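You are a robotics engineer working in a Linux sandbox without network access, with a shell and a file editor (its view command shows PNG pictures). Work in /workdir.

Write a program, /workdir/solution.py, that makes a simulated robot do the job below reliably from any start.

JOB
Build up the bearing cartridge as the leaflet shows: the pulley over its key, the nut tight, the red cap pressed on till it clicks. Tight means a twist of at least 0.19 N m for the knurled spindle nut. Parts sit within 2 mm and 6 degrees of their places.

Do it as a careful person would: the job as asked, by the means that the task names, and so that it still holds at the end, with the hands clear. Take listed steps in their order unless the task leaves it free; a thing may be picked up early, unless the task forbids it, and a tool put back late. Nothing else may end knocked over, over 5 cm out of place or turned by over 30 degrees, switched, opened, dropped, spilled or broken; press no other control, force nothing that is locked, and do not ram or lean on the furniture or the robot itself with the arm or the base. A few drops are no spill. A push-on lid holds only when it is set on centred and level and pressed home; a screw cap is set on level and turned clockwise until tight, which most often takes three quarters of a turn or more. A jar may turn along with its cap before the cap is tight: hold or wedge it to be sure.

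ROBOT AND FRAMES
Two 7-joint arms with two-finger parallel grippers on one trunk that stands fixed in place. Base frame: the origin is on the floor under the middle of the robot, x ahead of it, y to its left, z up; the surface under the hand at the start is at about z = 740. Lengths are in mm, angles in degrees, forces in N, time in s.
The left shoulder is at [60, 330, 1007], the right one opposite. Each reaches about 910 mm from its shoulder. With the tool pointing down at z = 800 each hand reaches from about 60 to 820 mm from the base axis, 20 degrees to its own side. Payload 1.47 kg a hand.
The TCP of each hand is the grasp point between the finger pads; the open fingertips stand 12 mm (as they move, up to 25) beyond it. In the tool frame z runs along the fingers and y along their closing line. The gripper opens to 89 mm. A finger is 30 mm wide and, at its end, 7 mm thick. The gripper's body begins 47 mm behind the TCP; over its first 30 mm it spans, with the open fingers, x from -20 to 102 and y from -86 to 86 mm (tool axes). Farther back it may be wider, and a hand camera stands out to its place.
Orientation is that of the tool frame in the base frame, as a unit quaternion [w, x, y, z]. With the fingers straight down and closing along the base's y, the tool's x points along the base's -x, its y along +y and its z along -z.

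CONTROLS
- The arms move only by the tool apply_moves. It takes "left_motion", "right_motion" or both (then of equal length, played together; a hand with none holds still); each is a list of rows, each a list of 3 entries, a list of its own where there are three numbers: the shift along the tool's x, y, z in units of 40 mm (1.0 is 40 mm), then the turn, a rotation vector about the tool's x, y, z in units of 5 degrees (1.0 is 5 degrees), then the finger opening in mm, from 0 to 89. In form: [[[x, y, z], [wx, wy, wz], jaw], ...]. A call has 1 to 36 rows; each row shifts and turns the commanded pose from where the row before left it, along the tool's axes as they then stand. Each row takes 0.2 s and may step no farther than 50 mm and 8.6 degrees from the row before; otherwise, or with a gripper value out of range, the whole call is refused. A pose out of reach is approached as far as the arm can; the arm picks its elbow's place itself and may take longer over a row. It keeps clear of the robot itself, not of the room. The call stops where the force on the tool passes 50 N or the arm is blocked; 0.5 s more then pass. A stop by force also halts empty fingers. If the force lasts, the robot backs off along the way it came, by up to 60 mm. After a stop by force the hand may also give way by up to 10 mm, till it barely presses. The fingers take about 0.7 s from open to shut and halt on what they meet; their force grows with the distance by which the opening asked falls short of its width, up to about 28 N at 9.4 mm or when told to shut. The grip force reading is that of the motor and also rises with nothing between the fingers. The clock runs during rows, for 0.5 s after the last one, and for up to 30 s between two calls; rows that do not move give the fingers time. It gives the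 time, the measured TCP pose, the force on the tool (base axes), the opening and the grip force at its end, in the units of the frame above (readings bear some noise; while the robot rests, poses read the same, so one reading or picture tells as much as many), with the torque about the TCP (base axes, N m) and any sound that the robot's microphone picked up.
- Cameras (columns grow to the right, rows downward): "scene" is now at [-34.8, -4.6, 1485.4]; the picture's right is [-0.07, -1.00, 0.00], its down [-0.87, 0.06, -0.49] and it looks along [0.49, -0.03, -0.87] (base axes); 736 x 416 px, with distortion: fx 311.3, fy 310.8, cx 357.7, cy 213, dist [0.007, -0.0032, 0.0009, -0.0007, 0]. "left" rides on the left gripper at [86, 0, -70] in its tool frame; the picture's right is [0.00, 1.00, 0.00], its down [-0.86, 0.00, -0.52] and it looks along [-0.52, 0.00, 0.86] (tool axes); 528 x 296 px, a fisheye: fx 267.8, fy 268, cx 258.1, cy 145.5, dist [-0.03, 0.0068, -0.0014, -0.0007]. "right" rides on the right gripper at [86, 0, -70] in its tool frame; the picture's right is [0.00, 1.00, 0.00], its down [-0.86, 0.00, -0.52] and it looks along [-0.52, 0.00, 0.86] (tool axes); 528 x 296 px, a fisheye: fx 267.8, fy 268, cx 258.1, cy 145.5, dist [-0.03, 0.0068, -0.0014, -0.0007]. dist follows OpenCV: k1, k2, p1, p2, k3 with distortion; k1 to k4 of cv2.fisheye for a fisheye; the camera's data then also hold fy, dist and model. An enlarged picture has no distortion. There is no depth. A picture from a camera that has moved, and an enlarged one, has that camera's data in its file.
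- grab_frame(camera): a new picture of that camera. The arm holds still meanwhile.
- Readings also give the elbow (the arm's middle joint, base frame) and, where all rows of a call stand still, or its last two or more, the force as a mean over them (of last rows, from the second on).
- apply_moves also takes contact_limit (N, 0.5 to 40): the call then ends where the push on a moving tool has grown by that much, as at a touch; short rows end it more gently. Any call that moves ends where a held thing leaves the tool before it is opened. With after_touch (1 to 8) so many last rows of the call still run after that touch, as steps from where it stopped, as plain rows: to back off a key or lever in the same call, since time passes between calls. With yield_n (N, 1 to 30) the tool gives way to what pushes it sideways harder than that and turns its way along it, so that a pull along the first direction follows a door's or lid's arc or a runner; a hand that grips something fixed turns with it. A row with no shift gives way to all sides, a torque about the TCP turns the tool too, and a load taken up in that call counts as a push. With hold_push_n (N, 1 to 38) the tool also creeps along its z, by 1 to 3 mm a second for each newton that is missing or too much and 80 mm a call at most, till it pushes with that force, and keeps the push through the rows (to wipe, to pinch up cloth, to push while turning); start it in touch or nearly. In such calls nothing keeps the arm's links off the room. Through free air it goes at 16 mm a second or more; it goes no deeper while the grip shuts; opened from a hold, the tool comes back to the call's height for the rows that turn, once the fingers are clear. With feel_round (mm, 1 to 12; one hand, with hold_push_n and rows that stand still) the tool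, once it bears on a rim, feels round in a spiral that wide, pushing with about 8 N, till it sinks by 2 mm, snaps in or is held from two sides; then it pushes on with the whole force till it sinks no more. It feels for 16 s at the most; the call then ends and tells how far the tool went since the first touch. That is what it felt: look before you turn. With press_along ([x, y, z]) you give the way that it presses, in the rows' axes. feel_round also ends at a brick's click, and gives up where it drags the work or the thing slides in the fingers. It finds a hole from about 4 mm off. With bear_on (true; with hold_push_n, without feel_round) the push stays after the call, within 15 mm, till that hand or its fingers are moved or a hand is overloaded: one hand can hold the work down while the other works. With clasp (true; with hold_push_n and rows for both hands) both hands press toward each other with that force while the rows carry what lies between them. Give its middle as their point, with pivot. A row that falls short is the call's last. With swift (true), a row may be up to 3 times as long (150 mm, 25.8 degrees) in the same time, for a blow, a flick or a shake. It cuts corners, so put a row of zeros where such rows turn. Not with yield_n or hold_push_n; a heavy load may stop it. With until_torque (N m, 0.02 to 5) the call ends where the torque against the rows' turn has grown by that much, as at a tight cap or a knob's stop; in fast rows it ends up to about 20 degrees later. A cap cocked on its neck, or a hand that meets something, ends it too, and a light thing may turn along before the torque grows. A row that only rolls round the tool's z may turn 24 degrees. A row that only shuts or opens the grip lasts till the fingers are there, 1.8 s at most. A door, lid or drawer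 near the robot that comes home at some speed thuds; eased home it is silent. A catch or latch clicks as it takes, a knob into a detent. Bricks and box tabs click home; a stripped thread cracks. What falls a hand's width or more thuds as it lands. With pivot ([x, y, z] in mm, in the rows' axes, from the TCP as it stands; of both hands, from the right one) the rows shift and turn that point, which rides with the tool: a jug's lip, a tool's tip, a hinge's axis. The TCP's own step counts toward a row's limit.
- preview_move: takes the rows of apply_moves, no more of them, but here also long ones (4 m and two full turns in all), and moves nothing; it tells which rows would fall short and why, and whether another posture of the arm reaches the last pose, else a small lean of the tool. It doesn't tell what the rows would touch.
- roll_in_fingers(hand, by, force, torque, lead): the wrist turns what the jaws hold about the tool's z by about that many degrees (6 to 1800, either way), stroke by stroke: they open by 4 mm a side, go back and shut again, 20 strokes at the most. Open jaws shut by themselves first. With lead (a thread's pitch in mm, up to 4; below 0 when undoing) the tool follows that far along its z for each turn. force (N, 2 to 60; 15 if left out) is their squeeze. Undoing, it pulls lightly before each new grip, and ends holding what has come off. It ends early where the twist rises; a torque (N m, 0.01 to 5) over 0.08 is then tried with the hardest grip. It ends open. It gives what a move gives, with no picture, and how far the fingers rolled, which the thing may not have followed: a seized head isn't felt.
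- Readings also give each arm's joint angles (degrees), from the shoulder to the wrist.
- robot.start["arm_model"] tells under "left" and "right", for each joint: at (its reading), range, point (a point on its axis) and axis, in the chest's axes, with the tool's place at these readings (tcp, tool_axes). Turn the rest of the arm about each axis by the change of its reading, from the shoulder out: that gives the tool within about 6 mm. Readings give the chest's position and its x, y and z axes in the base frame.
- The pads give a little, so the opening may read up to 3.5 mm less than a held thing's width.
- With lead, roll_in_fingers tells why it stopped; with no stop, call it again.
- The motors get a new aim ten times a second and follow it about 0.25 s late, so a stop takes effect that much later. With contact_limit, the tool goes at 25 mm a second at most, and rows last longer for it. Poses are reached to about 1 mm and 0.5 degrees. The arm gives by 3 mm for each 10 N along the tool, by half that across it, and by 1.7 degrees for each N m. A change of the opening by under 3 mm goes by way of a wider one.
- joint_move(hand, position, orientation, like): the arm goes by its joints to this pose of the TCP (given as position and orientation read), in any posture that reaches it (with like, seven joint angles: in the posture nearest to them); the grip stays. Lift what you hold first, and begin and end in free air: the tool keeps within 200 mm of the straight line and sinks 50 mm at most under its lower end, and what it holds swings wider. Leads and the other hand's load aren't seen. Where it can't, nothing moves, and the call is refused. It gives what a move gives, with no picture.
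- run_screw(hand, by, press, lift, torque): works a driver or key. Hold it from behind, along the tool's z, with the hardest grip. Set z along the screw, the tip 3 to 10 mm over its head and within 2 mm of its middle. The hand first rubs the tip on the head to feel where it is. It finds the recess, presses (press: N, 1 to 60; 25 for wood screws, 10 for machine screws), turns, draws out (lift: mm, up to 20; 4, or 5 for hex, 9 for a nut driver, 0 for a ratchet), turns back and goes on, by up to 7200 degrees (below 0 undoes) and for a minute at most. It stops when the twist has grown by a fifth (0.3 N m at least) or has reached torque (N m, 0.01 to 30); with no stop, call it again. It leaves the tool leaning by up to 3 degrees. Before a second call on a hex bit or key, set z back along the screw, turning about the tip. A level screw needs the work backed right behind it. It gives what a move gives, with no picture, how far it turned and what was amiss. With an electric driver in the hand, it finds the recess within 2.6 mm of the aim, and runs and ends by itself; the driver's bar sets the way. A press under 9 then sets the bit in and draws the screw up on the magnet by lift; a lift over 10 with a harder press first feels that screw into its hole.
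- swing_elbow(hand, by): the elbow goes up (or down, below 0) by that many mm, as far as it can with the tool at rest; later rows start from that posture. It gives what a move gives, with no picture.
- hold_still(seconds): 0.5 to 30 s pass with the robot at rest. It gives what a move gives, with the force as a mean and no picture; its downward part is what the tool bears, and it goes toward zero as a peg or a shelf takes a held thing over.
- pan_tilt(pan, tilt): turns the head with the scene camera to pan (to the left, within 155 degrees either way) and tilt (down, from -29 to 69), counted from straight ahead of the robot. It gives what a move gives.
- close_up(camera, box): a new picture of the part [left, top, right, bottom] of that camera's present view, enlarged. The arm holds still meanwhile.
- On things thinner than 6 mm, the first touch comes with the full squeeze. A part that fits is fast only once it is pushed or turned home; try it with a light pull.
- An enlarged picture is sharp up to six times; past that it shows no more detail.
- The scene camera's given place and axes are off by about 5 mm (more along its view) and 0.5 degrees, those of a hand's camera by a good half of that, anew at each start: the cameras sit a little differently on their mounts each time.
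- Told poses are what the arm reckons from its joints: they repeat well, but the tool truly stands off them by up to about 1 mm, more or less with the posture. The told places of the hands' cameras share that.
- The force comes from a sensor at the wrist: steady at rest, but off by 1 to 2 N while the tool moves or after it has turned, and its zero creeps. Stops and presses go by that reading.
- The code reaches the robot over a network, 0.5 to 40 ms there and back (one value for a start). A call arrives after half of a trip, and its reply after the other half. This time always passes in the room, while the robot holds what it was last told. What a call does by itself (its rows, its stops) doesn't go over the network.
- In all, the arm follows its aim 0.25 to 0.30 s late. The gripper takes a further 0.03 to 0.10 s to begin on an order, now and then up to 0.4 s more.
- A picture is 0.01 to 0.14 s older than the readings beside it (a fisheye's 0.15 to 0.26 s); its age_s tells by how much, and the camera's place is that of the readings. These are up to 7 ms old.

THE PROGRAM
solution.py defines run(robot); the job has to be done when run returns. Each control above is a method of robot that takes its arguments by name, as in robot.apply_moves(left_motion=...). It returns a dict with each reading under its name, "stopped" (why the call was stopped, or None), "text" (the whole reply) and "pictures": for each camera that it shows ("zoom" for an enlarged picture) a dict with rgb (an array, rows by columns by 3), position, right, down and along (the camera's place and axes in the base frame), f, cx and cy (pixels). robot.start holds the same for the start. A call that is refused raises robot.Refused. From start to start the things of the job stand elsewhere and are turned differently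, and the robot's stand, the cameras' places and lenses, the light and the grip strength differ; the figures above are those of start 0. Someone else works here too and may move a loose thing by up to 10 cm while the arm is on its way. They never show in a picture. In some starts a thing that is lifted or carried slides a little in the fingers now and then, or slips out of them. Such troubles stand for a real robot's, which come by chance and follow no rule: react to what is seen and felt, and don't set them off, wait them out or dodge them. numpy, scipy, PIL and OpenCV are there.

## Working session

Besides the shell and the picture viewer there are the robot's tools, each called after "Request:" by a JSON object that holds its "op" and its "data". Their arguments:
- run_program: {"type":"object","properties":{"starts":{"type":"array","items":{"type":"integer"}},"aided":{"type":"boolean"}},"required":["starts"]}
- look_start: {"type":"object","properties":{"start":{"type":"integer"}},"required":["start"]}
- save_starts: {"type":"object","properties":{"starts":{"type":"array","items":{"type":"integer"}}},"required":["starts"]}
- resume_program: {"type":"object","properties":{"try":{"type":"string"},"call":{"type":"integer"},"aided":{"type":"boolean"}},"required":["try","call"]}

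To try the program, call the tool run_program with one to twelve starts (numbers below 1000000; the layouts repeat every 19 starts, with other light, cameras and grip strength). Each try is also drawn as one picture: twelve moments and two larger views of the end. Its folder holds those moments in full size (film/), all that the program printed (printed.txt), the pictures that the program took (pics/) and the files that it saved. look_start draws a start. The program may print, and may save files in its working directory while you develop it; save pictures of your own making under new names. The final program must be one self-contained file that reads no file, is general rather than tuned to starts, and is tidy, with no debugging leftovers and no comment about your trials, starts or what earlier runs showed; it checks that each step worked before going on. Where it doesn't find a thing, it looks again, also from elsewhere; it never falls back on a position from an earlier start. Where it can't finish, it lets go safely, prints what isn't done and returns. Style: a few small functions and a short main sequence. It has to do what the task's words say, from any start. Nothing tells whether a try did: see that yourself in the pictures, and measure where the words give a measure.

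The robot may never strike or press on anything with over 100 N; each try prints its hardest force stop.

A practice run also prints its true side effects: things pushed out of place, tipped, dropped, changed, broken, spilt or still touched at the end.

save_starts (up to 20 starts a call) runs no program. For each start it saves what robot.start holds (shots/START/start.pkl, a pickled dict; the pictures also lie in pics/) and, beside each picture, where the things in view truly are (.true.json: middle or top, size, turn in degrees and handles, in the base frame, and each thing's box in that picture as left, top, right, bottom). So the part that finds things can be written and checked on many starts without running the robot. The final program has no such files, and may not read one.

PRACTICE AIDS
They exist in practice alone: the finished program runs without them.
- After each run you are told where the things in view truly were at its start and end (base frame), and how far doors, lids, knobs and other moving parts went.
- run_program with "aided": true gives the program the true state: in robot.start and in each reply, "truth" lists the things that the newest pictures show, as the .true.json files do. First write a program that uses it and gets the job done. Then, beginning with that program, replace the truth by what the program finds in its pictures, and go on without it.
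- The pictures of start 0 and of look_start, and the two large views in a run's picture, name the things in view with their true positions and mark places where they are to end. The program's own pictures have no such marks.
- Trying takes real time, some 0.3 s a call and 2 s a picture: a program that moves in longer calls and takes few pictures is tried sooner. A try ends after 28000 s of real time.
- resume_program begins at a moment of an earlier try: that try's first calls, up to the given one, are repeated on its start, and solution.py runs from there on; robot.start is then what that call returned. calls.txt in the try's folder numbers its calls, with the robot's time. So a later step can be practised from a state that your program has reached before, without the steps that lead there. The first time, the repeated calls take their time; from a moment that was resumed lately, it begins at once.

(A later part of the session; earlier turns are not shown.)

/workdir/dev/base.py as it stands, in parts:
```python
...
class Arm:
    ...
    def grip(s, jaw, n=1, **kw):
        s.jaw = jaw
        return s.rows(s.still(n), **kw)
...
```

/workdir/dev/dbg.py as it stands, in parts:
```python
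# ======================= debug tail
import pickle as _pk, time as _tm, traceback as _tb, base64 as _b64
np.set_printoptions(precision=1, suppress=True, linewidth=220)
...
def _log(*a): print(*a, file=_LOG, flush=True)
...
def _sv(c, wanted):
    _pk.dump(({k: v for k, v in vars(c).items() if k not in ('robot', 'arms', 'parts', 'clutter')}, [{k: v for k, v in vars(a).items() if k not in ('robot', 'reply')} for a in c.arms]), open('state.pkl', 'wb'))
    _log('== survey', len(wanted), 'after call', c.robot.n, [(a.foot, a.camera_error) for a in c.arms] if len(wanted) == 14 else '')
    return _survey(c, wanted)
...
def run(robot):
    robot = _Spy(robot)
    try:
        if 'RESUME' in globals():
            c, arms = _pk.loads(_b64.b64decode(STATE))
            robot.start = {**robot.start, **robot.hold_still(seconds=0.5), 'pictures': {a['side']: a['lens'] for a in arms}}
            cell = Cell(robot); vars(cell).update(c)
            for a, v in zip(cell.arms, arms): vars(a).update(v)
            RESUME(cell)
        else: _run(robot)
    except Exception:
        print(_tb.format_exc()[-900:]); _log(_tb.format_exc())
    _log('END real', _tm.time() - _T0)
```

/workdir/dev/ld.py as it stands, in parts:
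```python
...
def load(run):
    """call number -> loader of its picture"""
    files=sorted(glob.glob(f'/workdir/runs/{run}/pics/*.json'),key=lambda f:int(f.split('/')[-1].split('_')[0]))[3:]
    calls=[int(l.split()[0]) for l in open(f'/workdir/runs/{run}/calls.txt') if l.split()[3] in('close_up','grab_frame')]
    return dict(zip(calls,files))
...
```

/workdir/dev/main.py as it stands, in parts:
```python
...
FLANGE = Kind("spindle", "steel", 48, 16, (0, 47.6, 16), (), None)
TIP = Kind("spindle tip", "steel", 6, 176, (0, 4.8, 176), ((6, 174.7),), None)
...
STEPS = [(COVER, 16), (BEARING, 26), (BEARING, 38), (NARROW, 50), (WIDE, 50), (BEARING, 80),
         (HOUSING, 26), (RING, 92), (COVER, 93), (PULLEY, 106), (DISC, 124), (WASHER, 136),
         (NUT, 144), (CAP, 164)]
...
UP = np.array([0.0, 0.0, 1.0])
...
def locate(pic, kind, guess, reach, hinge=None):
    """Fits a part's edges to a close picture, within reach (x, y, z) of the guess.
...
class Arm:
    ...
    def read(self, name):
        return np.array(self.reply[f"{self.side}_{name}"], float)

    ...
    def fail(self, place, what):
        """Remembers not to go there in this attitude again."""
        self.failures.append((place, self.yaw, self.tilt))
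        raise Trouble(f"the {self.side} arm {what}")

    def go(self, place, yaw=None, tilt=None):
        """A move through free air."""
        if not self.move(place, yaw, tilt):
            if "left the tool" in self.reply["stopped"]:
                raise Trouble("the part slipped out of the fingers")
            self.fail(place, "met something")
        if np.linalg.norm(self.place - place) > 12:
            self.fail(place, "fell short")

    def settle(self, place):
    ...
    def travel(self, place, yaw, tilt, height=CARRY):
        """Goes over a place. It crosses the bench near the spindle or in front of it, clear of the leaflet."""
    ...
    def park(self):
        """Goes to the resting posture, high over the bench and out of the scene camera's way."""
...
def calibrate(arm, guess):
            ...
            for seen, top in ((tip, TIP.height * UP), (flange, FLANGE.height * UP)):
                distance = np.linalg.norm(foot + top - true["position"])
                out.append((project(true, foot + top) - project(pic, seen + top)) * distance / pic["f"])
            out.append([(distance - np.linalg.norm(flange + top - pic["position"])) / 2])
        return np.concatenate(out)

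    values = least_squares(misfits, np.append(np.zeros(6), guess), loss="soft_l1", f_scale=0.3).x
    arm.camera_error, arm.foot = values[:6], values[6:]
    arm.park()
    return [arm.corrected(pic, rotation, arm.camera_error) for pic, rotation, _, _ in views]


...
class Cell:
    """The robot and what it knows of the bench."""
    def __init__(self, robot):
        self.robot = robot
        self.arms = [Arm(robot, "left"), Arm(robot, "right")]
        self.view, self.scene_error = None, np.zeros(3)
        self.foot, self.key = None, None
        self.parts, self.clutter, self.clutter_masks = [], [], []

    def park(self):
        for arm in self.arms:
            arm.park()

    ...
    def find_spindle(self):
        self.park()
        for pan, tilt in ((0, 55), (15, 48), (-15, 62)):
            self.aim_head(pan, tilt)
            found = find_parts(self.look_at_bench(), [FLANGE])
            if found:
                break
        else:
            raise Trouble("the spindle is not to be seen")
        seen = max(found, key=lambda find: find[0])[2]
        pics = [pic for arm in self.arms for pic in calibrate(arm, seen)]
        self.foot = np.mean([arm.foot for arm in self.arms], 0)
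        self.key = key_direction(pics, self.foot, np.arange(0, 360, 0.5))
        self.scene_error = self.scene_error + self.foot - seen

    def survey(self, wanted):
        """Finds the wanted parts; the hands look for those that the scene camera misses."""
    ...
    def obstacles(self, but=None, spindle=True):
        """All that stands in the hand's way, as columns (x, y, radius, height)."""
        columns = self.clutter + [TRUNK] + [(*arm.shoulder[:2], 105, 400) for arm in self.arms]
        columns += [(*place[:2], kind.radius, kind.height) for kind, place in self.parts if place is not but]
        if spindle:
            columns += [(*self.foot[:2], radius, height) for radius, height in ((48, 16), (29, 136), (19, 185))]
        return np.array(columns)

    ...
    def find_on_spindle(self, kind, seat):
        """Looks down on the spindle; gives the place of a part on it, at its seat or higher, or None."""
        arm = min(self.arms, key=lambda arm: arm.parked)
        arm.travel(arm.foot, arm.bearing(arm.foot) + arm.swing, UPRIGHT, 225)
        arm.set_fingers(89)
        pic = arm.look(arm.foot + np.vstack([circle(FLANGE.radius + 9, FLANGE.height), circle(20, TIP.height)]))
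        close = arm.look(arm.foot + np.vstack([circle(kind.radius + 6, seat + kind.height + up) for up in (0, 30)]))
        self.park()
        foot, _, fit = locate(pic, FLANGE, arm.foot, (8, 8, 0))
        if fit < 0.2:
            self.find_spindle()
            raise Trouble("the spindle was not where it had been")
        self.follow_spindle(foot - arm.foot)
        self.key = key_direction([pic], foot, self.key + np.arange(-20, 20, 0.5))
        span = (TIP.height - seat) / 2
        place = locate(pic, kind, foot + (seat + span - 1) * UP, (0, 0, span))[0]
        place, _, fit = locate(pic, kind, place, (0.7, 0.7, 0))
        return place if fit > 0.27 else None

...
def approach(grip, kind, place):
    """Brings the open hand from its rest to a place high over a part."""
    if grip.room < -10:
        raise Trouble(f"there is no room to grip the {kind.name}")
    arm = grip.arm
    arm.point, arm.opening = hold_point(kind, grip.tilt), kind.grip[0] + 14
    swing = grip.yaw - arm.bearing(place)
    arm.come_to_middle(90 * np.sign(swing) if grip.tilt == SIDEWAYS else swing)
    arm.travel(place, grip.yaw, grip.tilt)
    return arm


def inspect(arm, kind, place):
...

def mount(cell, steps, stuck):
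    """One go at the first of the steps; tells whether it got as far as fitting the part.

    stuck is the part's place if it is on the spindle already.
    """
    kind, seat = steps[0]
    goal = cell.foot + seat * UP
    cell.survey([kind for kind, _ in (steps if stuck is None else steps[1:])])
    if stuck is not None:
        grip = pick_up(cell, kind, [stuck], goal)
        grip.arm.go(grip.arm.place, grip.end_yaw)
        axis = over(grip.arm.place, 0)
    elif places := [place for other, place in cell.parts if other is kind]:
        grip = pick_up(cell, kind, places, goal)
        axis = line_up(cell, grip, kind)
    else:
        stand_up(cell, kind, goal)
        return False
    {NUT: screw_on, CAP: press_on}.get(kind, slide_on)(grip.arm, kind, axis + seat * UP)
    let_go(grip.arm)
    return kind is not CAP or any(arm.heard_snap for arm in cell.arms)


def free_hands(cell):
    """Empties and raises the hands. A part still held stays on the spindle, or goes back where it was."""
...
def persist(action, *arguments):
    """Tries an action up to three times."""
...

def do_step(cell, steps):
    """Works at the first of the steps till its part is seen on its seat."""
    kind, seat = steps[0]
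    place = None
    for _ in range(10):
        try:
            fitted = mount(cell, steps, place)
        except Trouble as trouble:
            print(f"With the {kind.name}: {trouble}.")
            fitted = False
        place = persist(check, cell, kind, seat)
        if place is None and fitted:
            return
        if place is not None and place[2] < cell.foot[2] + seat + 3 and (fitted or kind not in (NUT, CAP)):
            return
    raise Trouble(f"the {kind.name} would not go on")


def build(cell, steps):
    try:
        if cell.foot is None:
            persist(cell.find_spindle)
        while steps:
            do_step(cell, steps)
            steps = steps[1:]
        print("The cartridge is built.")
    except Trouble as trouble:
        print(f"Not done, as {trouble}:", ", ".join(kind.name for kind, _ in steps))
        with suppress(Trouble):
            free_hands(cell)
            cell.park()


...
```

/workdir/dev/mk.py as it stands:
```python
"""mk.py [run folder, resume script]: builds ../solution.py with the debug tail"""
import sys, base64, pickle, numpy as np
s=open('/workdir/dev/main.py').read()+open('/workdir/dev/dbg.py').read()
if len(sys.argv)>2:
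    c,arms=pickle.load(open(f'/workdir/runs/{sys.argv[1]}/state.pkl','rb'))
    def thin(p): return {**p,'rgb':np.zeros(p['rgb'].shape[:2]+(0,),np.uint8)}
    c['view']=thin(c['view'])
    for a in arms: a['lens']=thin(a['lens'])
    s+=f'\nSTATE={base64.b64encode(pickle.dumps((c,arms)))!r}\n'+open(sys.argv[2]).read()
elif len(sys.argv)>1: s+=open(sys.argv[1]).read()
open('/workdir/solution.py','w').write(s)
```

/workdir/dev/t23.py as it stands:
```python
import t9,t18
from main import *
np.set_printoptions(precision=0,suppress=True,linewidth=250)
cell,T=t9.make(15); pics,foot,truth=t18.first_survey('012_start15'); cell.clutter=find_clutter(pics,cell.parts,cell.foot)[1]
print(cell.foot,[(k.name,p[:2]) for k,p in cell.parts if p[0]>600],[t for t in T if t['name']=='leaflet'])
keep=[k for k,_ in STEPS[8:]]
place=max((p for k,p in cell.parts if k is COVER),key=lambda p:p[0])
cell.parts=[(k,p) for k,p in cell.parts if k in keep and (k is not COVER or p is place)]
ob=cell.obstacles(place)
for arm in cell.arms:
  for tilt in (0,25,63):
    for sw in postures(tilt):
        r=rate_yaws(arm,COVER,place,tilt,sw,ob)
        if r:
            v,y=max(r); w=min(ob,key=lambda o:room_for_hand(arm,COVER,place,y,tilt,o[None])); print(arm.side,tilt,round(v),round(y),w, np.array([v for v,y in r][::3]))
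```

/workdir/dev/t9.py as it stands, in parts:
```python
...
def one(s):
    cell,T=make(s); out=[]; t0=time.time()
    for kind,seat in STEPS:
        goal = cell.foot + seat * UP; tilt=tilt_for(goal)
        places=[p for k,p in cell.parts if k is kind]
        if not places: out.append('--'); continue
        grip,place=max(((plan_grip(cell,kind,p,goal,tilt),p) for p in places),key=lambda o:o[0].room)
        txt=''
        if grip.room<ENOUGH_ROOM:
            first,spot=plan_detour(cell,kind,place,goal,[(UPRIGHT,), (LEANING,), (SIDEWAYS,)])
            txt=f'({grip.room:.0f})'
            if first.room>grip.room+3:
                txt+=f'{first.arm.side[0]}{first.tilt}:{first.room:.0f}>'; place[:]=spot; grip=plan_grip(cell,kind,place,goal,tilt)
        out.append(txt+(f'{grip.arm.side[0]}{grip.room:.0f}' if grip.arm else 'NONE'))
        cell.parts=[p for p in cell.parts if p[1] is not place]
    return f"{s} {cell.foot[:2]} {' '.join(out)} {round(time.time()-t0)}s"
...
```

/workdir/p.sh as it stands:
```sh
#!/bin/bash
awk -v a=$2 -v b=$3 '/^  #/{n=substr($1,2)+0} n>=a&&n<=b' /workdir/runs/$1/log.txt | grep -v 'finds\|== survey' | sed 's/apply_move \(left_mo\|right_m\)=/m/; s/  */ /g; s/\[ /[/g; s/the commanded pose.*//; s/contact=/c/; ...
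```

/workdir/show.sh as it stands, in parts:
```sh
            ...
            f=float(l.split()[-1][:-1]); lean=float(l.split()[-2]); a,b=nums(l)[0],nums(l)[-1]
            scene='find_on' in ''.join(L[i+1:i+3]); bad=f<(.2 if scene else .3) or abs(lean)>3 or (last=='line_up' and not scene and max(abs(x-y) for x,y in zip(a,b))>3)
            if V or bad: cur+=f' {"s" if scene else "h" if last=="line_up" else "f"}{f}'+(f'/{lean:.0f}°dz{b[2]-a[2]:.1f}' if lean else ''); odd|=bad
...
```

```bash
cd /workdir/dev && python3 - <<'E'
s=open('main.py').read()
def rep(a,b):
    global s
    assert a in s,a
    s=s.replace(a,b)
rep('''            columns += [(*self.foot[:2], radius, height) for radius, height in ((48, 16), (29, 136), (19, 185))]
''','''            columns += [(*self.foot[:2], max(kind.radius, 13), seat + kind.height)
                        for kind, seat in [(FLANGE, 0), (TIP, 0)] + self.mounted]
''')
rep("        self.parts, self.clutter, self.clutter_masks = [], [], []","        self.mounted, self.parts, self.clutter, self.clutter_masks = [], [], [], []")
rep('''def mount(cell, steps, stuck):
    """One go at the first of the steps; tells whether it got as far as fitting the part.
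''','''def mount(cell, kind, seat, stuck):
    """One go at a step; tells whether it got as far as fitting the part.
''')
rep('''    kind, seat = steps[0]
    goal = cell.foot + seat * UP
    cell.survey([kind for kind, _ in (steps if stuck is None else steps[1:])])
''','''    goal = cell.foot + seat * UP
    cell.survey([loose for loose, _ in STEPS[len(cell.mounted) + (stuck is not None):]])
''')
rep('''def do_step(cell, steps):
    """Works at the first of the steps till its part is seen on its seat."""
    kind, seat = steps[0]
''','''def do_step(cell, kind, seat):
    """Works at a step till its part is seen on its seat."""
''')
i=s.index('def build(')
s=s[:i]+'''def build(cell):
    try:
        if cell.foot is None:
            persist(cell.find_spindle)
        for step in STEPS[len(cell.mounted):]:
            do_step(cell, *step)
            cell.mounted.append(step)
        print("The cartridge is built.")
    except Trouble as trouble:
        print(f"Not done, as {trouble}:", ", ".join(kind.name for kind, _ in STEPS[len(cell.mounted):]))
        with suppress(Trouble):
            free_hands(cell)
            cell.park()


def run(robot):
    build(Cell(robot))
'''
open('main.py','w').write(s)
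t=open('t9.py').read().replace("        cell.parts=[p for p in cell.parts if p[1] is not place]","        cell.parts=[p for p in cell.parts if p[1] is not place]; cell.mounted.append((kind,seat))"); open('t9.py','w').write(t)
t=open('t23.py').read().replace("ob=cell","cell.mounted=STEPS[:8]; ob=cell"); open('t23.py','w').write(t)
t=open('../show.sh').read()
t=t.replace("""            scene='find_on' in ''.join(L[i+1:i+3]); bad=f<(.2 if scene else .3)""","""            if 'find_on' in ''.join(L[i+2:i+3]): continue
            scene='find_on' in ''.join(L[i+1:i+2]); bad=f<(.33 if scene else .3)""")
open('../show.sh','w').write(t)
E
python3 t23.py; python3 mk.py
```

```text
[591. -30. 740.] [('narrow spacer', array([ 686., -414.])), ('wide spacer', array([828., 216.])), ('spindle housing', array([ 662., -214.])), ('bearing cover', array([700., -27.])), ('toothed pulley', array([727., 300.]))] []
left 25 3 -34 [591. -30.  29.  93.] [-15.  -9.  -3.   3.  -8. -17. -16.]
left 63 -26 37 [591. -30.  16.  80.] [-42. -32.]
left 63 -4 -71 [758.  56.   4.  40.] [ -4. -19.]
right 25 5 35 [591. -30.  29.  93.] [ -1.  -3. -15. -17.  -9.   5.  -3.  -8.  -8.]
right 63 -4 73 [591. -30.  29.  93.] [-10. -13.]
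right 63 -21 -47 [591. -30.  29.  93.] [-41. -26.]
```

Request:
{"op": "run_program", "data": {"starts": [0,2,6,8,15,17], "aided": true}}

```text
start 0: the program ran to its end; ended at 68 s after 43 calls; force stops 0; side effects: none; picture: runs/013_start0/film.png
truly, at the start (base frame, mm): bearing cover middle [468.0, 177.0, 745.0], turned -77.0 degrees; ball bearing middle [489.0, 266.0, 746.0], turned -169.0 degrees; ball bearing middle [478.0, 405.0, 746.0], turned -68.0 degrees; narrow spacer middle [472.0, -142.0, 755.0], turned -120.0 degrees; wide spacer middle [532.0, -100.0, 755.0], turned 90.0 degrees; ball bearing middle [381.0, 188.0, 746.0], turned -173.0 degrees; spindle housing middle [394.0, -303.0, 773.0], turned 91.0 degrees; brass distance ring middle [441.0, -78.0, 747.0], turned -86.0 degrees; bearing cover middle [300.0, -160.0, 745.0], turned -38.0 degrees; toothed pulley middle [295.0, 330.0, 749.0], turned -171.0 degrees; encoder disc middle [323.0, 6.0, 746.0], turned 121.0 degrees; thrust washer middle [233.0, 56.0, 744.0], turned 122.0 degrees; knurled spindle nut middle [554.0, -202.0, 749.0], turned 162.0 degrees; end cap middle [532.0, 166.0, 750.0], turned 168.0 degrees; upright spindle middle [441.0, 20.0, 828.0], turned -90.0 degrees; blue plug gauge middle [363.0, -467.0, 778.0], turned -84.0 degrees
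truly, at the end (base frame, mm): bearing cover middle [468.0, 177.0, 745.0], turned -77.0 degrees; ball bearing middle [489.0, 266.0, 746.0], turned -169.0 degrees; ball bearing middle [478.0, 405.0, 746.0], turned -68.0 degrees; narrow spacer middle [472.0, -142.0, 755.0], turned -120.0 degrees; wide spacer middle [532.0, -100.0, 755.0], turned 90.0 degrees; ball bearing middle [381.0, 188.0, 746.0], turned -173.0 degrees; spindle housing middle [394.0, -303.0, 773.0], turned 91.0 degrees; brass distance ring middle [441.0, -78.0, 747.0], turned -86.0 degrees; bearing cover middle [300.0, -160.0, 745.0], turned -38.0 degrees; toothed pulley middle [295.0, 330.0, 749.0], turned -171.0 degrees; encoder disc middle [323.0, 6.0, 746.0], turned 121.0 degrees; thrust washer middle [233.0, 56.0, 744.0], turned 122.0 degrees; knurled spindle nut middle [554.0, -202.0, 749.0], turned 162.0 degrees; end cap middle [532.0, 166.0, 750.0], turned 168.0 degrees
Traceback (most recent call last):
  File "solution.py", line 1062, in run
    else: _run(robot)
          ~~~~^^^^^^^
  File "solution.py", line 979, in run
    build(Cell(robot))
    ~~~~~^^^^^^^^^^^^^
  File "solution.py", line 968, in build
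    do_step(cell, *step)
    ~~~~~~~^^^^^^^^^^^^^
  File "solution.py", line 951, in do_step
    fitted = mount(cell, steps, place)
                         ^^^^^
NameError: name 'steps' is not defined

start 2: the program ran to its end; ended at 131 s after 81 calls; force stops 0; side effects: none; picture: runs/013_start2/film.png
truly, at the start (base frame, mm): bearing cover middle [785.0, 334.0, 745.0], turned -172.0 degrees; ball bearing middle [544.0, 150.0, 746.0], turned 110.0 degrees; ball bearing middle [576.0, 454.0, 746.0], turned 18.0 degrees; narrow spacer middle [633.0, -283.0, 755.0], turned 156.0 degrees; wide spacer middle [701.0, 429.0, 755.0], turned 1.0 degrees; ball bearing middle [712.0, -28.0, 746.0], turned -52.0 degrees; spindle housing middle [530.0, -97.0, 773.0], turned -109.0 degrees; brass distance ring middle [644.0, 209.0, 747.0], turned -85.0 degrees; bearing cover middle [759.0, -275.0, 745.0], turned 42.0 degrees; toothed pulley middle [576.0, 307.0, 749.0], turned -70.0 degrees; encoder disc middle [496.0, 73.0, 746.0], turned 16.0 degrees; thrust washer middle [638.0, -118.0, 744.0], turned 48.0 degrees; knurled spindle nut middle [434.0, -177.0, 749.0], turned 91.0 degrees; end cap middle [660.0, 288.0, 750.0], turned 70.0 degrees; blue plug gauge middle [563.0, -367.0, 778.0], turned -84.0 degrees; small ring gauge middle [483.0, -367.0, 748.0], turned -84.0 degrees
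truly, at the end (base frame, mm): bearing cover middle [785.0, 334.0, 745.0], turned -172.0 degrees; ball bearing middle [544.0, 150.0, 746.0], turned 110.0 degrees; ball bearing middle [576.0, 454.0, 746.0], turned 18.0 degrees; narrow spacer middle [633.0, -283.0, 755.0], turned 156.0 degrees; wide spacer middle [701.0, 429.0, 755.0], turned 1.0 degrees; ball bearing middle [712.0, -28.0, 746.0], turned -52.0 degrees; spindle housing middle [530.0, -97.0, 773.0], turned -109.0 degrees; brass distance ring middle [644.0, 209.0, 747.0], turned -85.0 degrees; bearing cover middle [759.0, -275.0, 745.0], turned 42.0 degrees; toothed pulley middle [576.0, 307.0, 749.0], turned -70.0 degrees; encoder disc middle [496.0, 73.0, 746.0], turned 16.0 degrees; thrust washer middle [638.0, -118.0, 744.0], turned 48.0 degrees; knurled spindle nut middle [434.0, -177.0, 749.0], turned 91.0 degrees; end cap middle [660.0, 288.0, 750.0], turned 70.0 degrees
Trying again: the right arm fell short.
Trying again: the right arm fell short.
Not done, as the right arm fell short: bearing cover, ball bearing, ball bearing, narrow spacer, wide spacer, ball bearing, spindle housing, brass ring, bearing cover, toothed pulley, encoder disc, thrust washer, spindle nut, end cap

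start 6: the program ran to its end; ended at 70 s after 43 calls; force stops 0; side effects: none; picture: runs/013_start6/film.png
truly, at the start (base frame, mm): bearing cover middle [269.0, 124.0, 745.0], turned -177.0 degrees; ball bearing middle [517.0, 500.0, 746.0], turned -112.0 degrees; ball bearing middle [316.0, 280.0, 746.0], turned 131.0 degrees; narrow spacer middle [299.0, -87.0, 755.0], turned -118.0 degrees; wide spacer middle [475.0, 407.0, 755.0], turned 82.0 degrees; ball bearing middle [238.0, -224.0, 746.0], turned 35.0 degrees; spindle housing middle [499.0, -188.0, 773.0], turned -155.0 degrees; brass distance ring middle [386.0, 205.0, 747.0], turned 154.0 degrees; bearing cover middle [496.0, -65.0, 745.0], turned -109.0 degrees; toothed pulley middle [271.0, 32.0, 749.0], turned 71.0 degrees; encoder disc middle [403.0, -212.0, 746.0], turned -47.0 degrees; thrust washer middle [528.0, 18.0, 744.0], turned -35.0 degrees; knurled spindle nut middle [391.0, -118.0, 749.0], turned -123.0 degrees; end cap middle [305.0, 405.0, 750.0], turned 36.0 degrees; upright spindle middle [441.0, 70.0, 828.0], turned -90.0 degrees; leaflet middle [677.0, 49.0, 873.0], turned -89.0 degrees
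truly, at the end (base frame, mm): bearing cover middle [269.0, 124.0, 745.0], turned -177.0 degrees; ball bearing middle [517.0, 500.0, 746.0], turned -112.0 degrees; ball bearing middle [316.0, 280.0, 746.0], turned 131.0 degrees; narrow spacer middle [299.0, -87.0, 755.0], turned -118.0 degrees; wide spacer middle [475.0, 407.0, 755.0], turned 82.0 degrees; ball bearing middle [238.0, -224.0, 746.0], turned 35.0 degrees; spindle housing middle [499.0, -188.0, 773.0], turned -155.0 degrees; brass distance ring middle [386.0, 205.0, 747.0], turned 154.0 degrees; bearing cover middle [496.0, -65.0, 745.0], turned -109.0 degrees; toothed pulley middle [271.0, 32.0, 749.0], turned 71.0 degrees; encoder disc middle [403.0, -212.0, 746.0], turned -47.0 degrees; thrust washer middle [528.0, 18.0, 744.0], turned -35.0 degrees; knurled spindle nut middle [391.0, -118.0, 749.0], turned -123.0 degrees; end cap middle [305.0, 405.0, 750.0], turned 36.0 degrees
Traceback (most recent call last):
  File "solution.py", line 1062, in run
    else: _run(robot)
          ~~~~^^^^^^^
  File "solution.py", line 979, in run
    build(Cell(robot))
    ~~~~~^^^^^^^^^^^^^
  File "solution.py", line 968, in build
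    do_step(cell, *step)
    ~~~~~~~^^^^^^^^^^^^^
  File "solution.py", line 951, in do_step
    fitted = mount(cell, steps, place)
                         ^^^^^
NameError: name 'steps' is not defined

start 8: the program ran to its end; ended at 69 s after 43 calls; force stops 0; side effects: none; picture: runs/013_start8/film.png
truly, at the start (base frame, mm): bearing cover middle [505.0, 419.0, 745.0], turned -133.0 degrees; ball bearing middle [344.0, -57.0, 746.0], turned -11.0 degrees; ball bearing middle [366.0, 285.0, 746.0], turned -23.0 degrees; narrow spacer middle [252.0, -241.0, 755.0], turned 89.0 degrees; wide spacer middle [412.0, 186.0, 755.0], turned -93.0 degrees; ball bearing middle [300.0, 64.0, 746.0], turned 7.0 degrees; spindle housing middle [363.0, -385.0, 773.0], turned -99.0 degrees; brass distance ring middle [441.0, 253.0, 747.0], turned 119.0 degrees; bearing cover middle [525.0, -104.0, 745.0], turned 126.0 degrees; toothed pulley middle [286.0, 195.0, 749.0], turned 158.0 degrees; encoder disc middle [474.0, -221.0, 746.0], turned 116.0 degrees; thrust washer middle [523.0, 66.0, 744.0], turned 2.0 degrees; knurled spindle nut middle [378.0, -140.0, 749.0], turned -148.0 degrees; end cap middle [304.0, 120.0, 750.0], turned 101.0 degrees; upright spindle middle [441.0, 20.0, 828.0], turned -90.0 degrees; leaflet middle [722.0, 54.0, 873.0], turned -97.0 degrees
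truly, at the end (base frame, mm): bearing cover middle [505.0, 419.0, 745.0], turned -133.0 degrees; ball bearing middle [344.0, -57.0, 746.0], turned -11.0 degrees; ball bearing middle [366.0, 285.0, 746.0], turned -23.0 degrees; narrow spacer middle [252.0, -241.0, 755.0], turned 89.0 degrees; wide spacer middle [412.0, 186.0, 755.0], turned -93.0 degrees; ball bearing middle [300.0, 64.0, 746.0], turned 7.0 degrees; spindle housing middle [363.0, -385.0, 773.0], turned -99.0 degrees; brass distance ring middle [441.0, 253.0, 747.0], turned 119.0 degrees; bearing cover middle [525.0, -104.0, 745.0], turned 126.0 degrees; toothed pulley middle [286.0, 195.0, 749.0], turned 158.0 degrees; encoder disc middle [474.0, -221.0, 746.0], turned 116.0 degrees; thrust washer middle [523.0, 66.0, 744.0], turned 2.0 degrees; knurled spindle nut middle [378.0, -140.0, 749.0], turned -148.0 degrees; end cap middle [304.0, 120.0, 750.0], turned 101.0 degrees
Traceback (most recent call last):
  File "solution.py", line 1062, in run
    else: _run(robot)
          ~~~~^^^^^^^
  File "solution.py", line 979, in run
    build(Cell(robot))
    ~~~~~^^^^^^^^^^^^^
  File "solution.py", line 968, in build
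    do_step(cell, *step)
    ~~~~~~~^^^^^^^^^^^^^
  File "solution.py", line 951, in do_step
    fitted = mount(cell, steps, place)
                         ^^^^^
NameError: name 'steps' is not defined

start 15: the program ran to its end; ended at 70 s after 43 calls; force stops 0; side effects: none; picture: runs/013_start15/film.png
truly, at the start (base frame, mm): bearing cover middle [550.0, 192.0, 745.0], turned 94.0 degrees; ball bearing middle [460.0, 376.0, 746.0], turned 47.0 degrees; ball bearing middle [488.0, 47.0, 746.0], turned -94.0 degrees; narrow spacer middle [686.0, -414.0, 755.0], turned 146.0 degrees; wide spacer middle [828.0, 216.0, 755.0], turned 164.0 degrees; ball bearing middle [425.0, -341.0, 746.0], turned -159.0 degrees; spindle housing middle [662.0, -214.0, 773.0], turned -65.0 degrees; brass distance ring middle [436.0, -26.0, 747.0], turned 98.0 degrees; bearing cover middle [700.0, -27.0, 745.0], turned 5.0 degrees; toothed pulley middle [727.0, 300.0, 749.0], turned -143.0 degrees; encoder disc middle [551.0, -166.0, 746.0], turned 69.0 degrees; thrust washer middle [432.0, 135.0, 744.0], turned -120.0 degrees; knurled spindle nut middle [408.0, -122.0, 749.0], turned 28.0 degrees; end cap middle [568.0, 89.0, 750.0], turned 57.0 degrees; upright spindle middle [591.0, -30.0, 828.0], turned -90.0 degrees; blue plug gauge middle [513.0, -517.0, 778.0], turned -84.0 degrees
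truly, at the end (base frame, mm): bearing cover middle [550.0, 192.0, 745.0], turned 94.0 degrees; ball bearing middle [460.0, 376.0, 746.0], turned 47.0 degrees; ball bearing middle [488.0, 47.0, 746.0], turned -94.0 degrees; narrow spacer middle [686.0, -414.0, 755.0], turned 146.0 degrees; wide spacer middle [828.0, 216.0, 755.0], turned 164.0 degrees; ball bearing middle [425.0, -341.0, 746.0], turned -159.0 degrees; spindle housing middle [662.0, -214.0, 773.0], turned -65.0 degrees; brass distance ring middle [436.0, -26.0, 747.0], turned 98.0 degrees; bearing cover middle [700.0, -27.0, 745.0], turned 5.0 degrees; toothed pulley middle [727.0, 300.0, 749.0], turned -143.0 degrees; encoder disc middle [551.0, -166.0, 746.0], turned 69.0 degrees; thrust washer middle [432.0, 135.0, 744.0], turned -120.0 degrees; knurled spindle nut middle [408.0, -122.0, 749.0], turned 28.0 degrees; end cap middle [568.0, 89.0, 750.0], turned 57.0 degrees
Traceback (most recent call last):
  File "solution.py", line 1062, in run
    else: _run(robot)
          ~~~~^^^^^^^
  File "solution.py", line 979, in run
    build(Cell(robot))
    ~~~~~^^^^^^^^^^^^^
  File "solution.py", line 968, in build
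    do_step(cell, *step)
    ~~~~~~~^^^^^^^^^^^^^
  File "solution.py", line 951, in do_step
    fitted = mount(cell, steps, place)
                         ^^^^^
NameError: name 'steps' is not defined

start 17: the program ran to its end; ended at 70 s after 43 calls; force stops 0; side effects: none; picture: runs/013_start17/film.png
truly, at the start (base frame, mm): bearing cover middle [293.0, 63.0, 745.0], turned -96.0 degrees; ball bearing middle [416.0, 261.0, 746.0], turned 87.0 degrees; ball bearing middle [531.0, 204.0, 746.0], turned 32.0 degrees; narrow spacer middle [387.0, 164.0, 755.0], turned 180.0 degrees; wide spacer middle [567.0, 323.0, 755.0], turned 105.0 degrees; ball bearing middle [331.0, -187.0, 746.0], turned 32.0 degrees; spindle housing middle [452.0, -128.0, 773.0], turned 114.0 degrees; brass distance ring middle [383.0, 356.0, 747.0], turned 154.0 degrees; bearing cover middle [419.0, -266.0, 745.0], turned 76.0 degrees; toothed pulley middle [268.0, 221.0, 749.0], turned -105.0 degrees; encoder disc middle [548.0, -257.0, 746.0], turned -81.0 degrees; thrust washer middle [366.0, -24.0, 744.0], turned -64.0 degrees; knurled spindle nut middle [289.0, -262.0, 749.0], turned 116.0 degrees; end cap middle [381.0, 434.0, 750.0], turned 166.0 degrees; upright spindle middle [441.0, 70.0, 828.0], turned -90.0 degrees; blue plug gauge middle [363.0, -417.0, 778.0], turned -84.0 degrees
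truly, at the end (base frame, mm): bearing cover middle [293.0, 63.0, 745.0], turned -96.0 degrees; ball bearing middle [416.0, 261.0, 746.0], turned 87.0 degrees; ball bearing middle [531.0, 204.0, 746.0], turned 32.0 degrees; narrow spacer middle [387.0, 164.0, 755.0], turned 180.0 degrees; wide spacer middle [567.0, 323.0, 755.0], turned 105.0 degrees; ball bearing middle [331.0, -187.0, 746.0], turned 32.0 degrees; spindle housing middle [452.0, -128.0, 773.0], turned 114.0 degrees; brass distance ring middle [383.0, 356.0, 747.0], turned 154.0 degrees; bearing cover middle [419.0, -266.0, 745.0], turned 76.0 degrees; toothed pulley middle [268.0, 221.0, 749.0], turned -105.0 degrees; encoder disc middle [548.0, -257.0, 746.0], turned -81.0 degrees; thrust washer middle [366.0, -24.0, 744.0], turned -64.0 degrees; knurled spindle nut middle [289.0, -262.0, 749.0], turned 116.0 degrees; end cap middle [381.0, 434.0, 750.0], turned 166.0 degrees
Traceback (most recent call last):
  File "solution.py", line 1062, in run
    else: _run(robot)
          ~~~~^^^^^^^
  File "solution.py", line 979, in run
    build(Cell(robot))
    ~~~~~^^^^^^^^^^^^^
  File "solution.py", line 968, in build
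    do_step(cell, *step)
    ~~~~~~~^^^^^^^^^^^^^
  File "solution.py", line 951, in do_step
    fitted = mount(cell, steps, place)
                         ^^^^^
NameError: name 'steps' is not defined
```

```bash
cd /workdir/dev && python3 - <<'E'
s=open('main.py').read()
def rep(a,b):
    global s
    assert a in s,a
    s=s.replace(a,b)
rep("mount(cell, steps, place)","mount(cell, kind, seat, place)")
rep('''        if np.linalg.norm(self.place - place) > 12:
            self.fail(place, "fell short")
''','')
rep('''        arm = min(self.arms, key=lambda arm: arm.parked)
''','''        arm, other = sorted(self.arms, key=lambda arm: np.linalg.norm(self.foot - arm.shoulder) + 60 * arm.parked)
        other.park()
''')
rep('''        self.park()
        foot, _, fit = locate(pic, FLANGE''','''        arm.park()
        foot, _, fit = locate(pic, FLANGE''')
rep('''    arm.travel(place, grip.yaw, grip.tilt)
    return arm''','''    arm.travel(place, grip.yaw, grip.tilt)
    if np.linalg.norm((arm.place - place)[:2]) > 12:
        arm.fail(place, "fell short")
    return arm''')
open('main.py','w').write(s)
m=open('mk.py').read()+'''
import dis,builtins,types
g={}; exec(compile(s.replace("open('log.txt', 'w')","None"),'s','exec'),g)
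def walk(c):
    for i in dis.get_instructions(c):
        if i.opname=='LOAD_GLOBAL' and i.argval not in g and not hasattr(builtins,i.argval) and i.argval not in('STATE','RESUME'): print('UNDEFINED',i.argval,c.co_name)
    for k in c.co_consts:
        if isinstance(k,types.CodeType): walk(k)
walk(compile(s,'s','exec'))
'''
open('mk.py','w').write(m)
E
python3 mk.py; cd ..; ./p.sh 013_start2 26 31 200
```

```text
 #26 joint_move p[399.7 330.3 1220.3] F[0.8 0.9 0. ] w88.8 q[0 -19 0 94 0 105 0]
 > calibrate (left [653. 128. 740.]) -> (pic pic pic pic pic)
== calibrate (right [653. 128. 740.]) () real 44
 #27 m20 p[617.7 63.8 992.7] F[1.3 1.8 -1.1] w88.8 q[32 59 14 23 -12 98 100]
!! calibrate TROUBLE the right arm fell short
 #28 joint_move p[399.9 -330.1 1219.9] F[1.7 2. -1.3] w88.8 q[1 -19 -1 94 0 105 0]
 #29 pan_tilt pan=0 tilt=55
 #30 hold_still seconds=0.5
 #31 grab_frame camera=scene
== calibrate (left [653. 128. 740.]) () real 57
```

Request:
{"op": "run_program", "data": {"starts": [2,8], "aided": true}}

```text
start 2: the program ran to its end; ended at 132 s after 91 calls; force stops 0; side effects: none; picture: runs/014_start2/film.png
truly, at the start (base frame, mm): bearing cover middle [785.0, 334.0, 745.0], turned -172.0 degrees; ball bearing middle [544.0, 150.0, 746.0], turned 110.0 degrees; ball bearing middle [576.0, 454.0, 746.0], turned 18.0 degrees; narrow spacer middle [633.0, -283.0, 755.0], turned 156.0 degrees; wide spacer middle [701.0, 429.0, 755.0], turned 1.0 degrees; ball bearing middle [712.0, -28.0, 746.0], turned -52.0 degrees; spindle housing middle [530.0, -97.0, 773.0], turned -109.0 degrees; brass distance ring middle [644.0, 209.0, 747.0], turned -85.0 degrees; bearing cover middle [759.0, -275.0, 745.0], turned 42.0 degrees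; toothed pulley middle [576.0, 307.0, 749.0], turned -70.0 degrees; encoder disc middle [496.0, 73.0, 746.0], turned 16.0 degrees; thrust washer middle [638.0, -118.0, 744.0], turned 48.0 degrees; knurled spindle nut middle [434.0, -177.0, 749.0], turned 91.0 degrees; end cap middle [660.0, 288.0, 750.0], turned 70.0 degrees; blue plug gauge middle [563.0, -367.0, 778.0], turned -84.0 degrees; small ring gauge middle [483.0, -367.0, 748.0], turned -84.0 degrees
truly, at the end (base frame, mm): bearing cover middle [785.0, 334.0, 745.0], turned -172.0 degrees; ball bearing middle [544.0, 150.0, 746.0], turned 110.0 degrees; ball bearing middle [576.0, 454.0, 746.0], turned 18.0 degrees; narrow spacer middle [633.0, -283.0, 755.0], turned 156.0 degrees; wide spacer middle [701.0, 429.0, 755.0], turned 1.0 degrees; ball bearing middle [712.0, -28.0, 746.0], turned -52.0 degrees; spindle housing middle [530.0, -97.0, 773.0], turned -109.0 degrees; brass distance ring middle [644.0, 209.0, 747.0], turned -85.0 degrees; bearing cover middle [641.0, 120.0, 761.0], turned 100.0 degrees; toothed pulley middle [576.0, 307.0, 749.0], turned -70.0 degrees; encoder disc middle [496.0, 73.0, 746.0], turned 16.0 degrees; thrust washer middle [638.0, -118.0, 744.0], turned 48.0 degrees; knurled spindle nut middle [434.0, -177.0, 749.0], turned 91.0 degrees; end cap middle [660.0, 288.0, 750.0], turned 70.0 degrees
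= mount(cell, kind, seat, place)
  File "solution.py", line 1029, in g
    try: r = f(*a, **k)
             ~^^^^^^^^^
  File "solution.py", line 901, in mount
    cell.survey([loose for loose, _ in STEPS[len(cell.mounted) + (stuck is not None):]])
    ~~~~~~~~~~~^^^^^^^^^^^^^^^^^^^^^^^^^^^^^^^^^^^^^^^^^^^^^^^^^^^^^^^^^^^^^^^^^^^^^^^^^
  File "solution.py", line 1049, in _sv
    _pk.dump(({k: v for k, v in vars(c).items() if k not in ('robot', 'arms', 'parts', 'clutter')}, [{k: v for k, v in vars(a).items() if k not in ('robot', 'reply')} for a in c.arms]), open('state.pkl', 'wb'))
    ~~~~~~~~^^^^^^^^^^^^^^^^^^^^^^^^^^^^^^^^^^^^^^^^^^^^^^^^^^^^^^^^^^^^^^^^^^^^^^^^^^^^^^^^^^^^^^^^^^^^^^^^^^^^^^^^^^^^^^^^^^^^^^^^^^^^^^^^^^^^^^^^^^^^^^^^^^^^^^^^^^^^^^^^^^^^^^^^^^^^^^^^^^^^^^^^^^^^^^^^^^^^^^
_pickle.PicklingError: Can't pickle <class '<run_path>.Kind'>: import of module '<run_path>' failed

start 8: the program ran to its end; ended at 130 s after 87 calls; force stops 0; side effects: none; picture: runs/014_start8/film.png
truly, at the start (base frame, mm): bearing cover middle [505.0, 419.0, 745.0], turned -133.0 degrees; ball bearing middle [344.0, -57.0, 746.0], turned -11.0 degrees; ball bearing middle [366.0, 285.0, 746.0], turned -23.0 degrees; narrow spacer middle [252.0, -241.0, 755.0], turned 89.0 degrees; wide spacer middle [412.0, 186.0, 755.0], turned -93.0 degrees; ball bearing middle [300.0, 64.0, 746.0], turned 7.0 degrees; spindle housing middle [363.0, -385.0, 773.0], turned -99.0 degrees; brass distance ring middle [441.0, 253.0, 747.0], turned 119.0 degrees; bearing cover middle [525.0, -104.0, 745.0], turned 126.0 degrees; toothed pulley middle [286.0, 195.0, 749.0], turned 158.0 degrees; encoder disc middle [474.0, -221.0, 746.0], turned 116.0 degrees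; thrust washer middle [523.0, 66.0, 744.0], turned 2.0 degrees; knurled spindle nut middle [378.0, -140.0, 749.0], turned -148.0 degrees; end cap middle [304.0, 120.0, 750.0], turned 101.0 degrees; upright spindle middle [441.0, 20.0, 828.0], turned -90.0 degrees; leaflet middle [722.0, 54.0, 873.0], turned -97.0 degrees
truly, at the end (base frame, mm): bearing cover middle [441.0, 21.0, 761.0], turned 170.0 degrees; ball bearing middle [344.0, -57.0, 746.0], turned -11.0 degrees; ball bearing middle [366.0, 285.0, 746.0], turned -23.0 degrees; narrow spacer middle [252.0, -241.0, 755.0], turned 89.0 degrees; wide spacer middle [412.0, 186.0, 755.0], turned -93.0 degrees; ball bearing middle [300.0, 64.0, 746.0], turned 7.0 degrees; spindle housing middle [363.0, -385.0, 773.0], turned -99.0 degrees; brass distance ring middle [441.0, 253.0, 747.0], turned 119.0 degrees; bearing cover middle [525.0, -104.0, 745.0], turned 126.0 degrees; toothed pulley middle [286.0, 195.0, 749.0], turned 158.0 degrees; encoder disc middle [474.0, -221.0, 746.0], turned 116.0 degrees; thrust washer middle [523.0, 66.0, 744.0], turned 2.0 degrees; knurled spindle nut middle [378.0, -140.0, 749.0], turned -148.0 degrees; end cap middle [304.0, 120.0, 750.0], turned 101.0 degrees
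= mount(cell, kind, seat, place)
  File "solution.py", line 1029, in g
    try: r = f(*a, **k)
             ~^^^^^^^^^
  File "solution.py", line 901, in mount
    cell.survey([loose for loose, _ in STEPS[len(cell.mounted) + (stuck is not None):]])
    ~~~~~~~~~~~^^^^^^^^^^^^^^^^^^^^^^^^^^^^^^^^^^^^^^^^^^^^^^^^^^^^^^^^^^^^^^^^^^^^^^^^^
  File "solution.py", line 1049, in _sv
    _pk.dump(({k: v for k, v in vars(c).items() if k not in ('robot', 'arms', 'parts', 'clutter')}, [{k: v for k, v in vars(a).items() if k not in ('robot', 'reply')} for a in c.arms]), open('state.pkl', 'wb'))
    ~~~~~~~~^^^^^^^^^^^^^^^^^^^^^^^^^^^^^^^^^^^^^^^^^^^^^^^^^^^^^^^^^^^^^^^^^^^^^^^^^^^^^^^^^^^^^^^^^^^^^^^^^^^^^^^^^^^^^^^^^^^^^^^^^^^^^^^^^^^^^^^^^^^^^^^^^^^^^^^^^^^^^^^^^^^^^^^^^^^^^^^^^^^^^^^^^^^^^^^^^^^^^^
_pickle.PicklingError: Can't pickle <class '<run_path>.Kind'>: import of module '<run_path>' failed
```

```bash
cd /workdir/dev && python3 - <<'E'
d=open('dbg.py').read()
i=d.index("    _pk.dump(("); j=d.index("    _log('== survey'")
d=d[:i]+'''    thin = lambda p: {**p, 'rgb': np.zeros(p['rgb'].shape[:2] + (0,), np.uint8)}
    _STATES[c.robot.n] = _pk.dumps(({**{k: v for k, v in vars(c).items() if k not in ('robot', 'arms', 'parts', 'clutter')}, 'mounted': len(c.mounted), 'view': thin(c.view), 'clutter_masks': c.clutter_masks[:1]}, [{**{k: v for k, v in vars(a).items() if k not in ('robot', 'reply')}, 'lens': thin(a.lens)} for a in c.arms]))
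    _STATES[c.robot.n] = _zl.compress(_STATES[c.robot.n]); _pk.dump(_STATES, open('states.pkl', 'wb'))
'''+d[j:]
d=d.replace("import pickle as _pk,","_STATES = {}\nimport zlib as _zl, pickle as _pk,").replace("_pk.loads(_b64.b64decode(STATE))","_pk.loads(_zl.decompress(_b64.b64decode(STATE))); c['mounted'] = STEPS[:c['mounted']]").replace("print(_tb.format_exc()[-900:])","print(_tb.format_exc()[-200:])")
open('dbg.py','w').write(d)
m=open('mk.py').read()
i=m.index("if len(sys.argv)>2"); j=m.index("elif len")
m=m[:i]+'''if len(sys.argv)>2:   # mk.py RUN CALL script.py
    st=pickle.load(open(f'/workdir/runs/{sys.argv[1]}/states.pkl','rb'))[int(sys.argv[2])]
    s+=f'\\nSTATE={base64.b64encode(st)!r}\\n'+open(sys.argv[3]).read()
'''+m[j:]
open('mk.py','w').write(m)
E
python3 mk.py; cd ..; ./show.sh -v '014*'; ./p.sh 014_start8 68 90 160
```

```text
014_start2
  cover#43 r63/22 f0.66 f0.64 h0.59 h0.68/-1°dz1.1 tip(-0.1,0.6;0.41) s0.4 seat-0.3
  bearing END real 148.
014_start8
  cover#43 l63/24 f0.56 f0.56 h0.69 h0.69/-0°dz2.0 tip(-0.1,0.2;0.4) s0.43 seat-0.3
  bearing END real 143.
 #68 m1 p[432.6 16.2 943.9] F[0. 0.3 -1. ] w57.5 
 #69 m1 p[431.7 16. 943.5] F[-0.2 0.2 -1.3] w57.5 
 > line_up ( (24.02 left 83.80 63 26.84 63) bearing cover) -> [439.7 20.7 740.1]
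== slide_on (left bearing cover [439.7 20.7 756.1]) () real 114
 #70 m7 c8 p[432.3 15.6 923.9] F[0.1 0. -1.6] w57.5 
 #71 m7 c8 p[432.5 15.4 904. ] F[-0.1 -0.3 -1.3] w57.5 
 #72 m7 c8 p[431.8 15.9 883.9] F[-0.2 0.3 -1.5] w57.5 
 #73 m7 c8 p[431.8 15.8 864.1] F[-0.1 -0.4 -1.7] w57.5 
 #74 m7 c8 p[432.1 15.5 844.2] F[0. 0.1 -1. ] w57.5 
 #75 m7 c8 p[432.2 16.2 824.9] F[-0.1 -0.2 -1.5] w57.5 
 #76 m7 c8 p[431.9 14.9 804.3] F[-0.2 0.1 -1.1] w57.5 
 #77 m7 c8 p[432.3 15.3 784.7] F[0. -0.1 -1.2] w57.5 
 #78 m3 c8 p[432.2 16. 780.2] F[-0.7 0.3 3.6] w57.5 
 #79 m1 p[432.2 15.9 780.3] F[0.1 0.1 -0.2] w69.3 
 > mount ( bearing cover 16 None) -> True
 #80 m1 p[432.2 15.9 780.3] F[0.4 0. -0.1] w69.3 
 #81 m6 p[432.7 16.8 953.7] F[0.2 -0.2 -0.3] w69.3 
 #82 m13 p[440.8 20.4 965.4] F[0.3 0. 0. ] w69.3 q[-5 6 46 112 -4 64 70]
 #83 m1 p[440.8 20.4 965.5] F[0.4 -0.2 -0.2] w88.8 
 truth bearing cover [441.0, 21.0, 761.0] 170.0 0
 #86 m3 p[419. 66.2 1019.7] F[0.1 0.2 -0.3] w88.8 
 #87 joint_move p[399.8 330.3 1220.4] F[0.2 0.1 -0.4] w88.8 q[0 -19 0 94 0 105 0]
 > locate (pic spindle [439.8 20.5 740.1] (8 8 0)) -> ([439.8 20.7 740.1] 0.00 0.60)
 > key_direction ((pic) [439.8 20.7 740.1] arr) -> 180.00
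 > locate (pic bearing cover [439.8 20.7 835.1] (0 0 80.00)) -> ([439.8 20.7 755.9] 0.00 0.41)
 > locate (pic bearing cover [439.8 20.7 755.9] (0.70 0.70 0)) -> ([439.6 20.9 755.9] 0.00 0.43)
 > find_on_spindle ( bearing cover 16) -> [439.6 20.9 755.9]
== mount ( ball bearing 26 None) () real 144
Traceback (most recent call last):
 File "solution.py", line 1063, in run
 else: _run(robot)
 ~~~~^^^^^^^
 File "solution.py", line 980, in run
 build(Cell(robot))
 ~~~~~^^^^^^^^^^^^^
 File "solution.py", line 969, in build
 do_step(cell, *step)
 ~~~~~~~^^^^^^^^^^^^^
 File "solution.py", line 952, in do_step
 fitted = mount(cell, kind, seat, place)
 File "solution.py", line 1029, in 
 try: r = f(*a, **k)
 ~^^^^^^^^^
 File "solution.py", line 901, in mount
 cell.survey([loose for loose, _ in STEPS[len(cell.mounted) + (stuck is not None):]])
 ~~~~~~~~~~~^^^^^^^^^^^^^^^^^^^^^^^^^^^^^^^^^^^^^^^^^^^^^^^^^^^^^^^^^^^^^^^^^^^^^^^^^
 File "solution.py", line 1049, in _sv
 _pk.dump(({k: v for k, v in vars(c).items() if k not in ('robot', 'arms', 'parts', 'clutter')}, [{k: v for k, v in vars(a).items() if k not in ('robot', 'reply
 ~~~~~~~~^^^^^^^^^^^^^^^^^^^^^^^^^^^^^^^^^^^^^^^^^^^^^^^^^^^^^^^^^^^^^^^^^^^^^^^^^^^^^^^^^^^^^^^^^^^^^^^^^^^^^^^^^^^^^^^^^^^^^^^^^^^^^^^^^^^^^^^^^^^^^^^^^^^^^^^
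_pickle.PicklingError: Can't pickle <class '<run_path>.Kind'>: import of module '<run_path>' failed

END real 143.8077290058136
```

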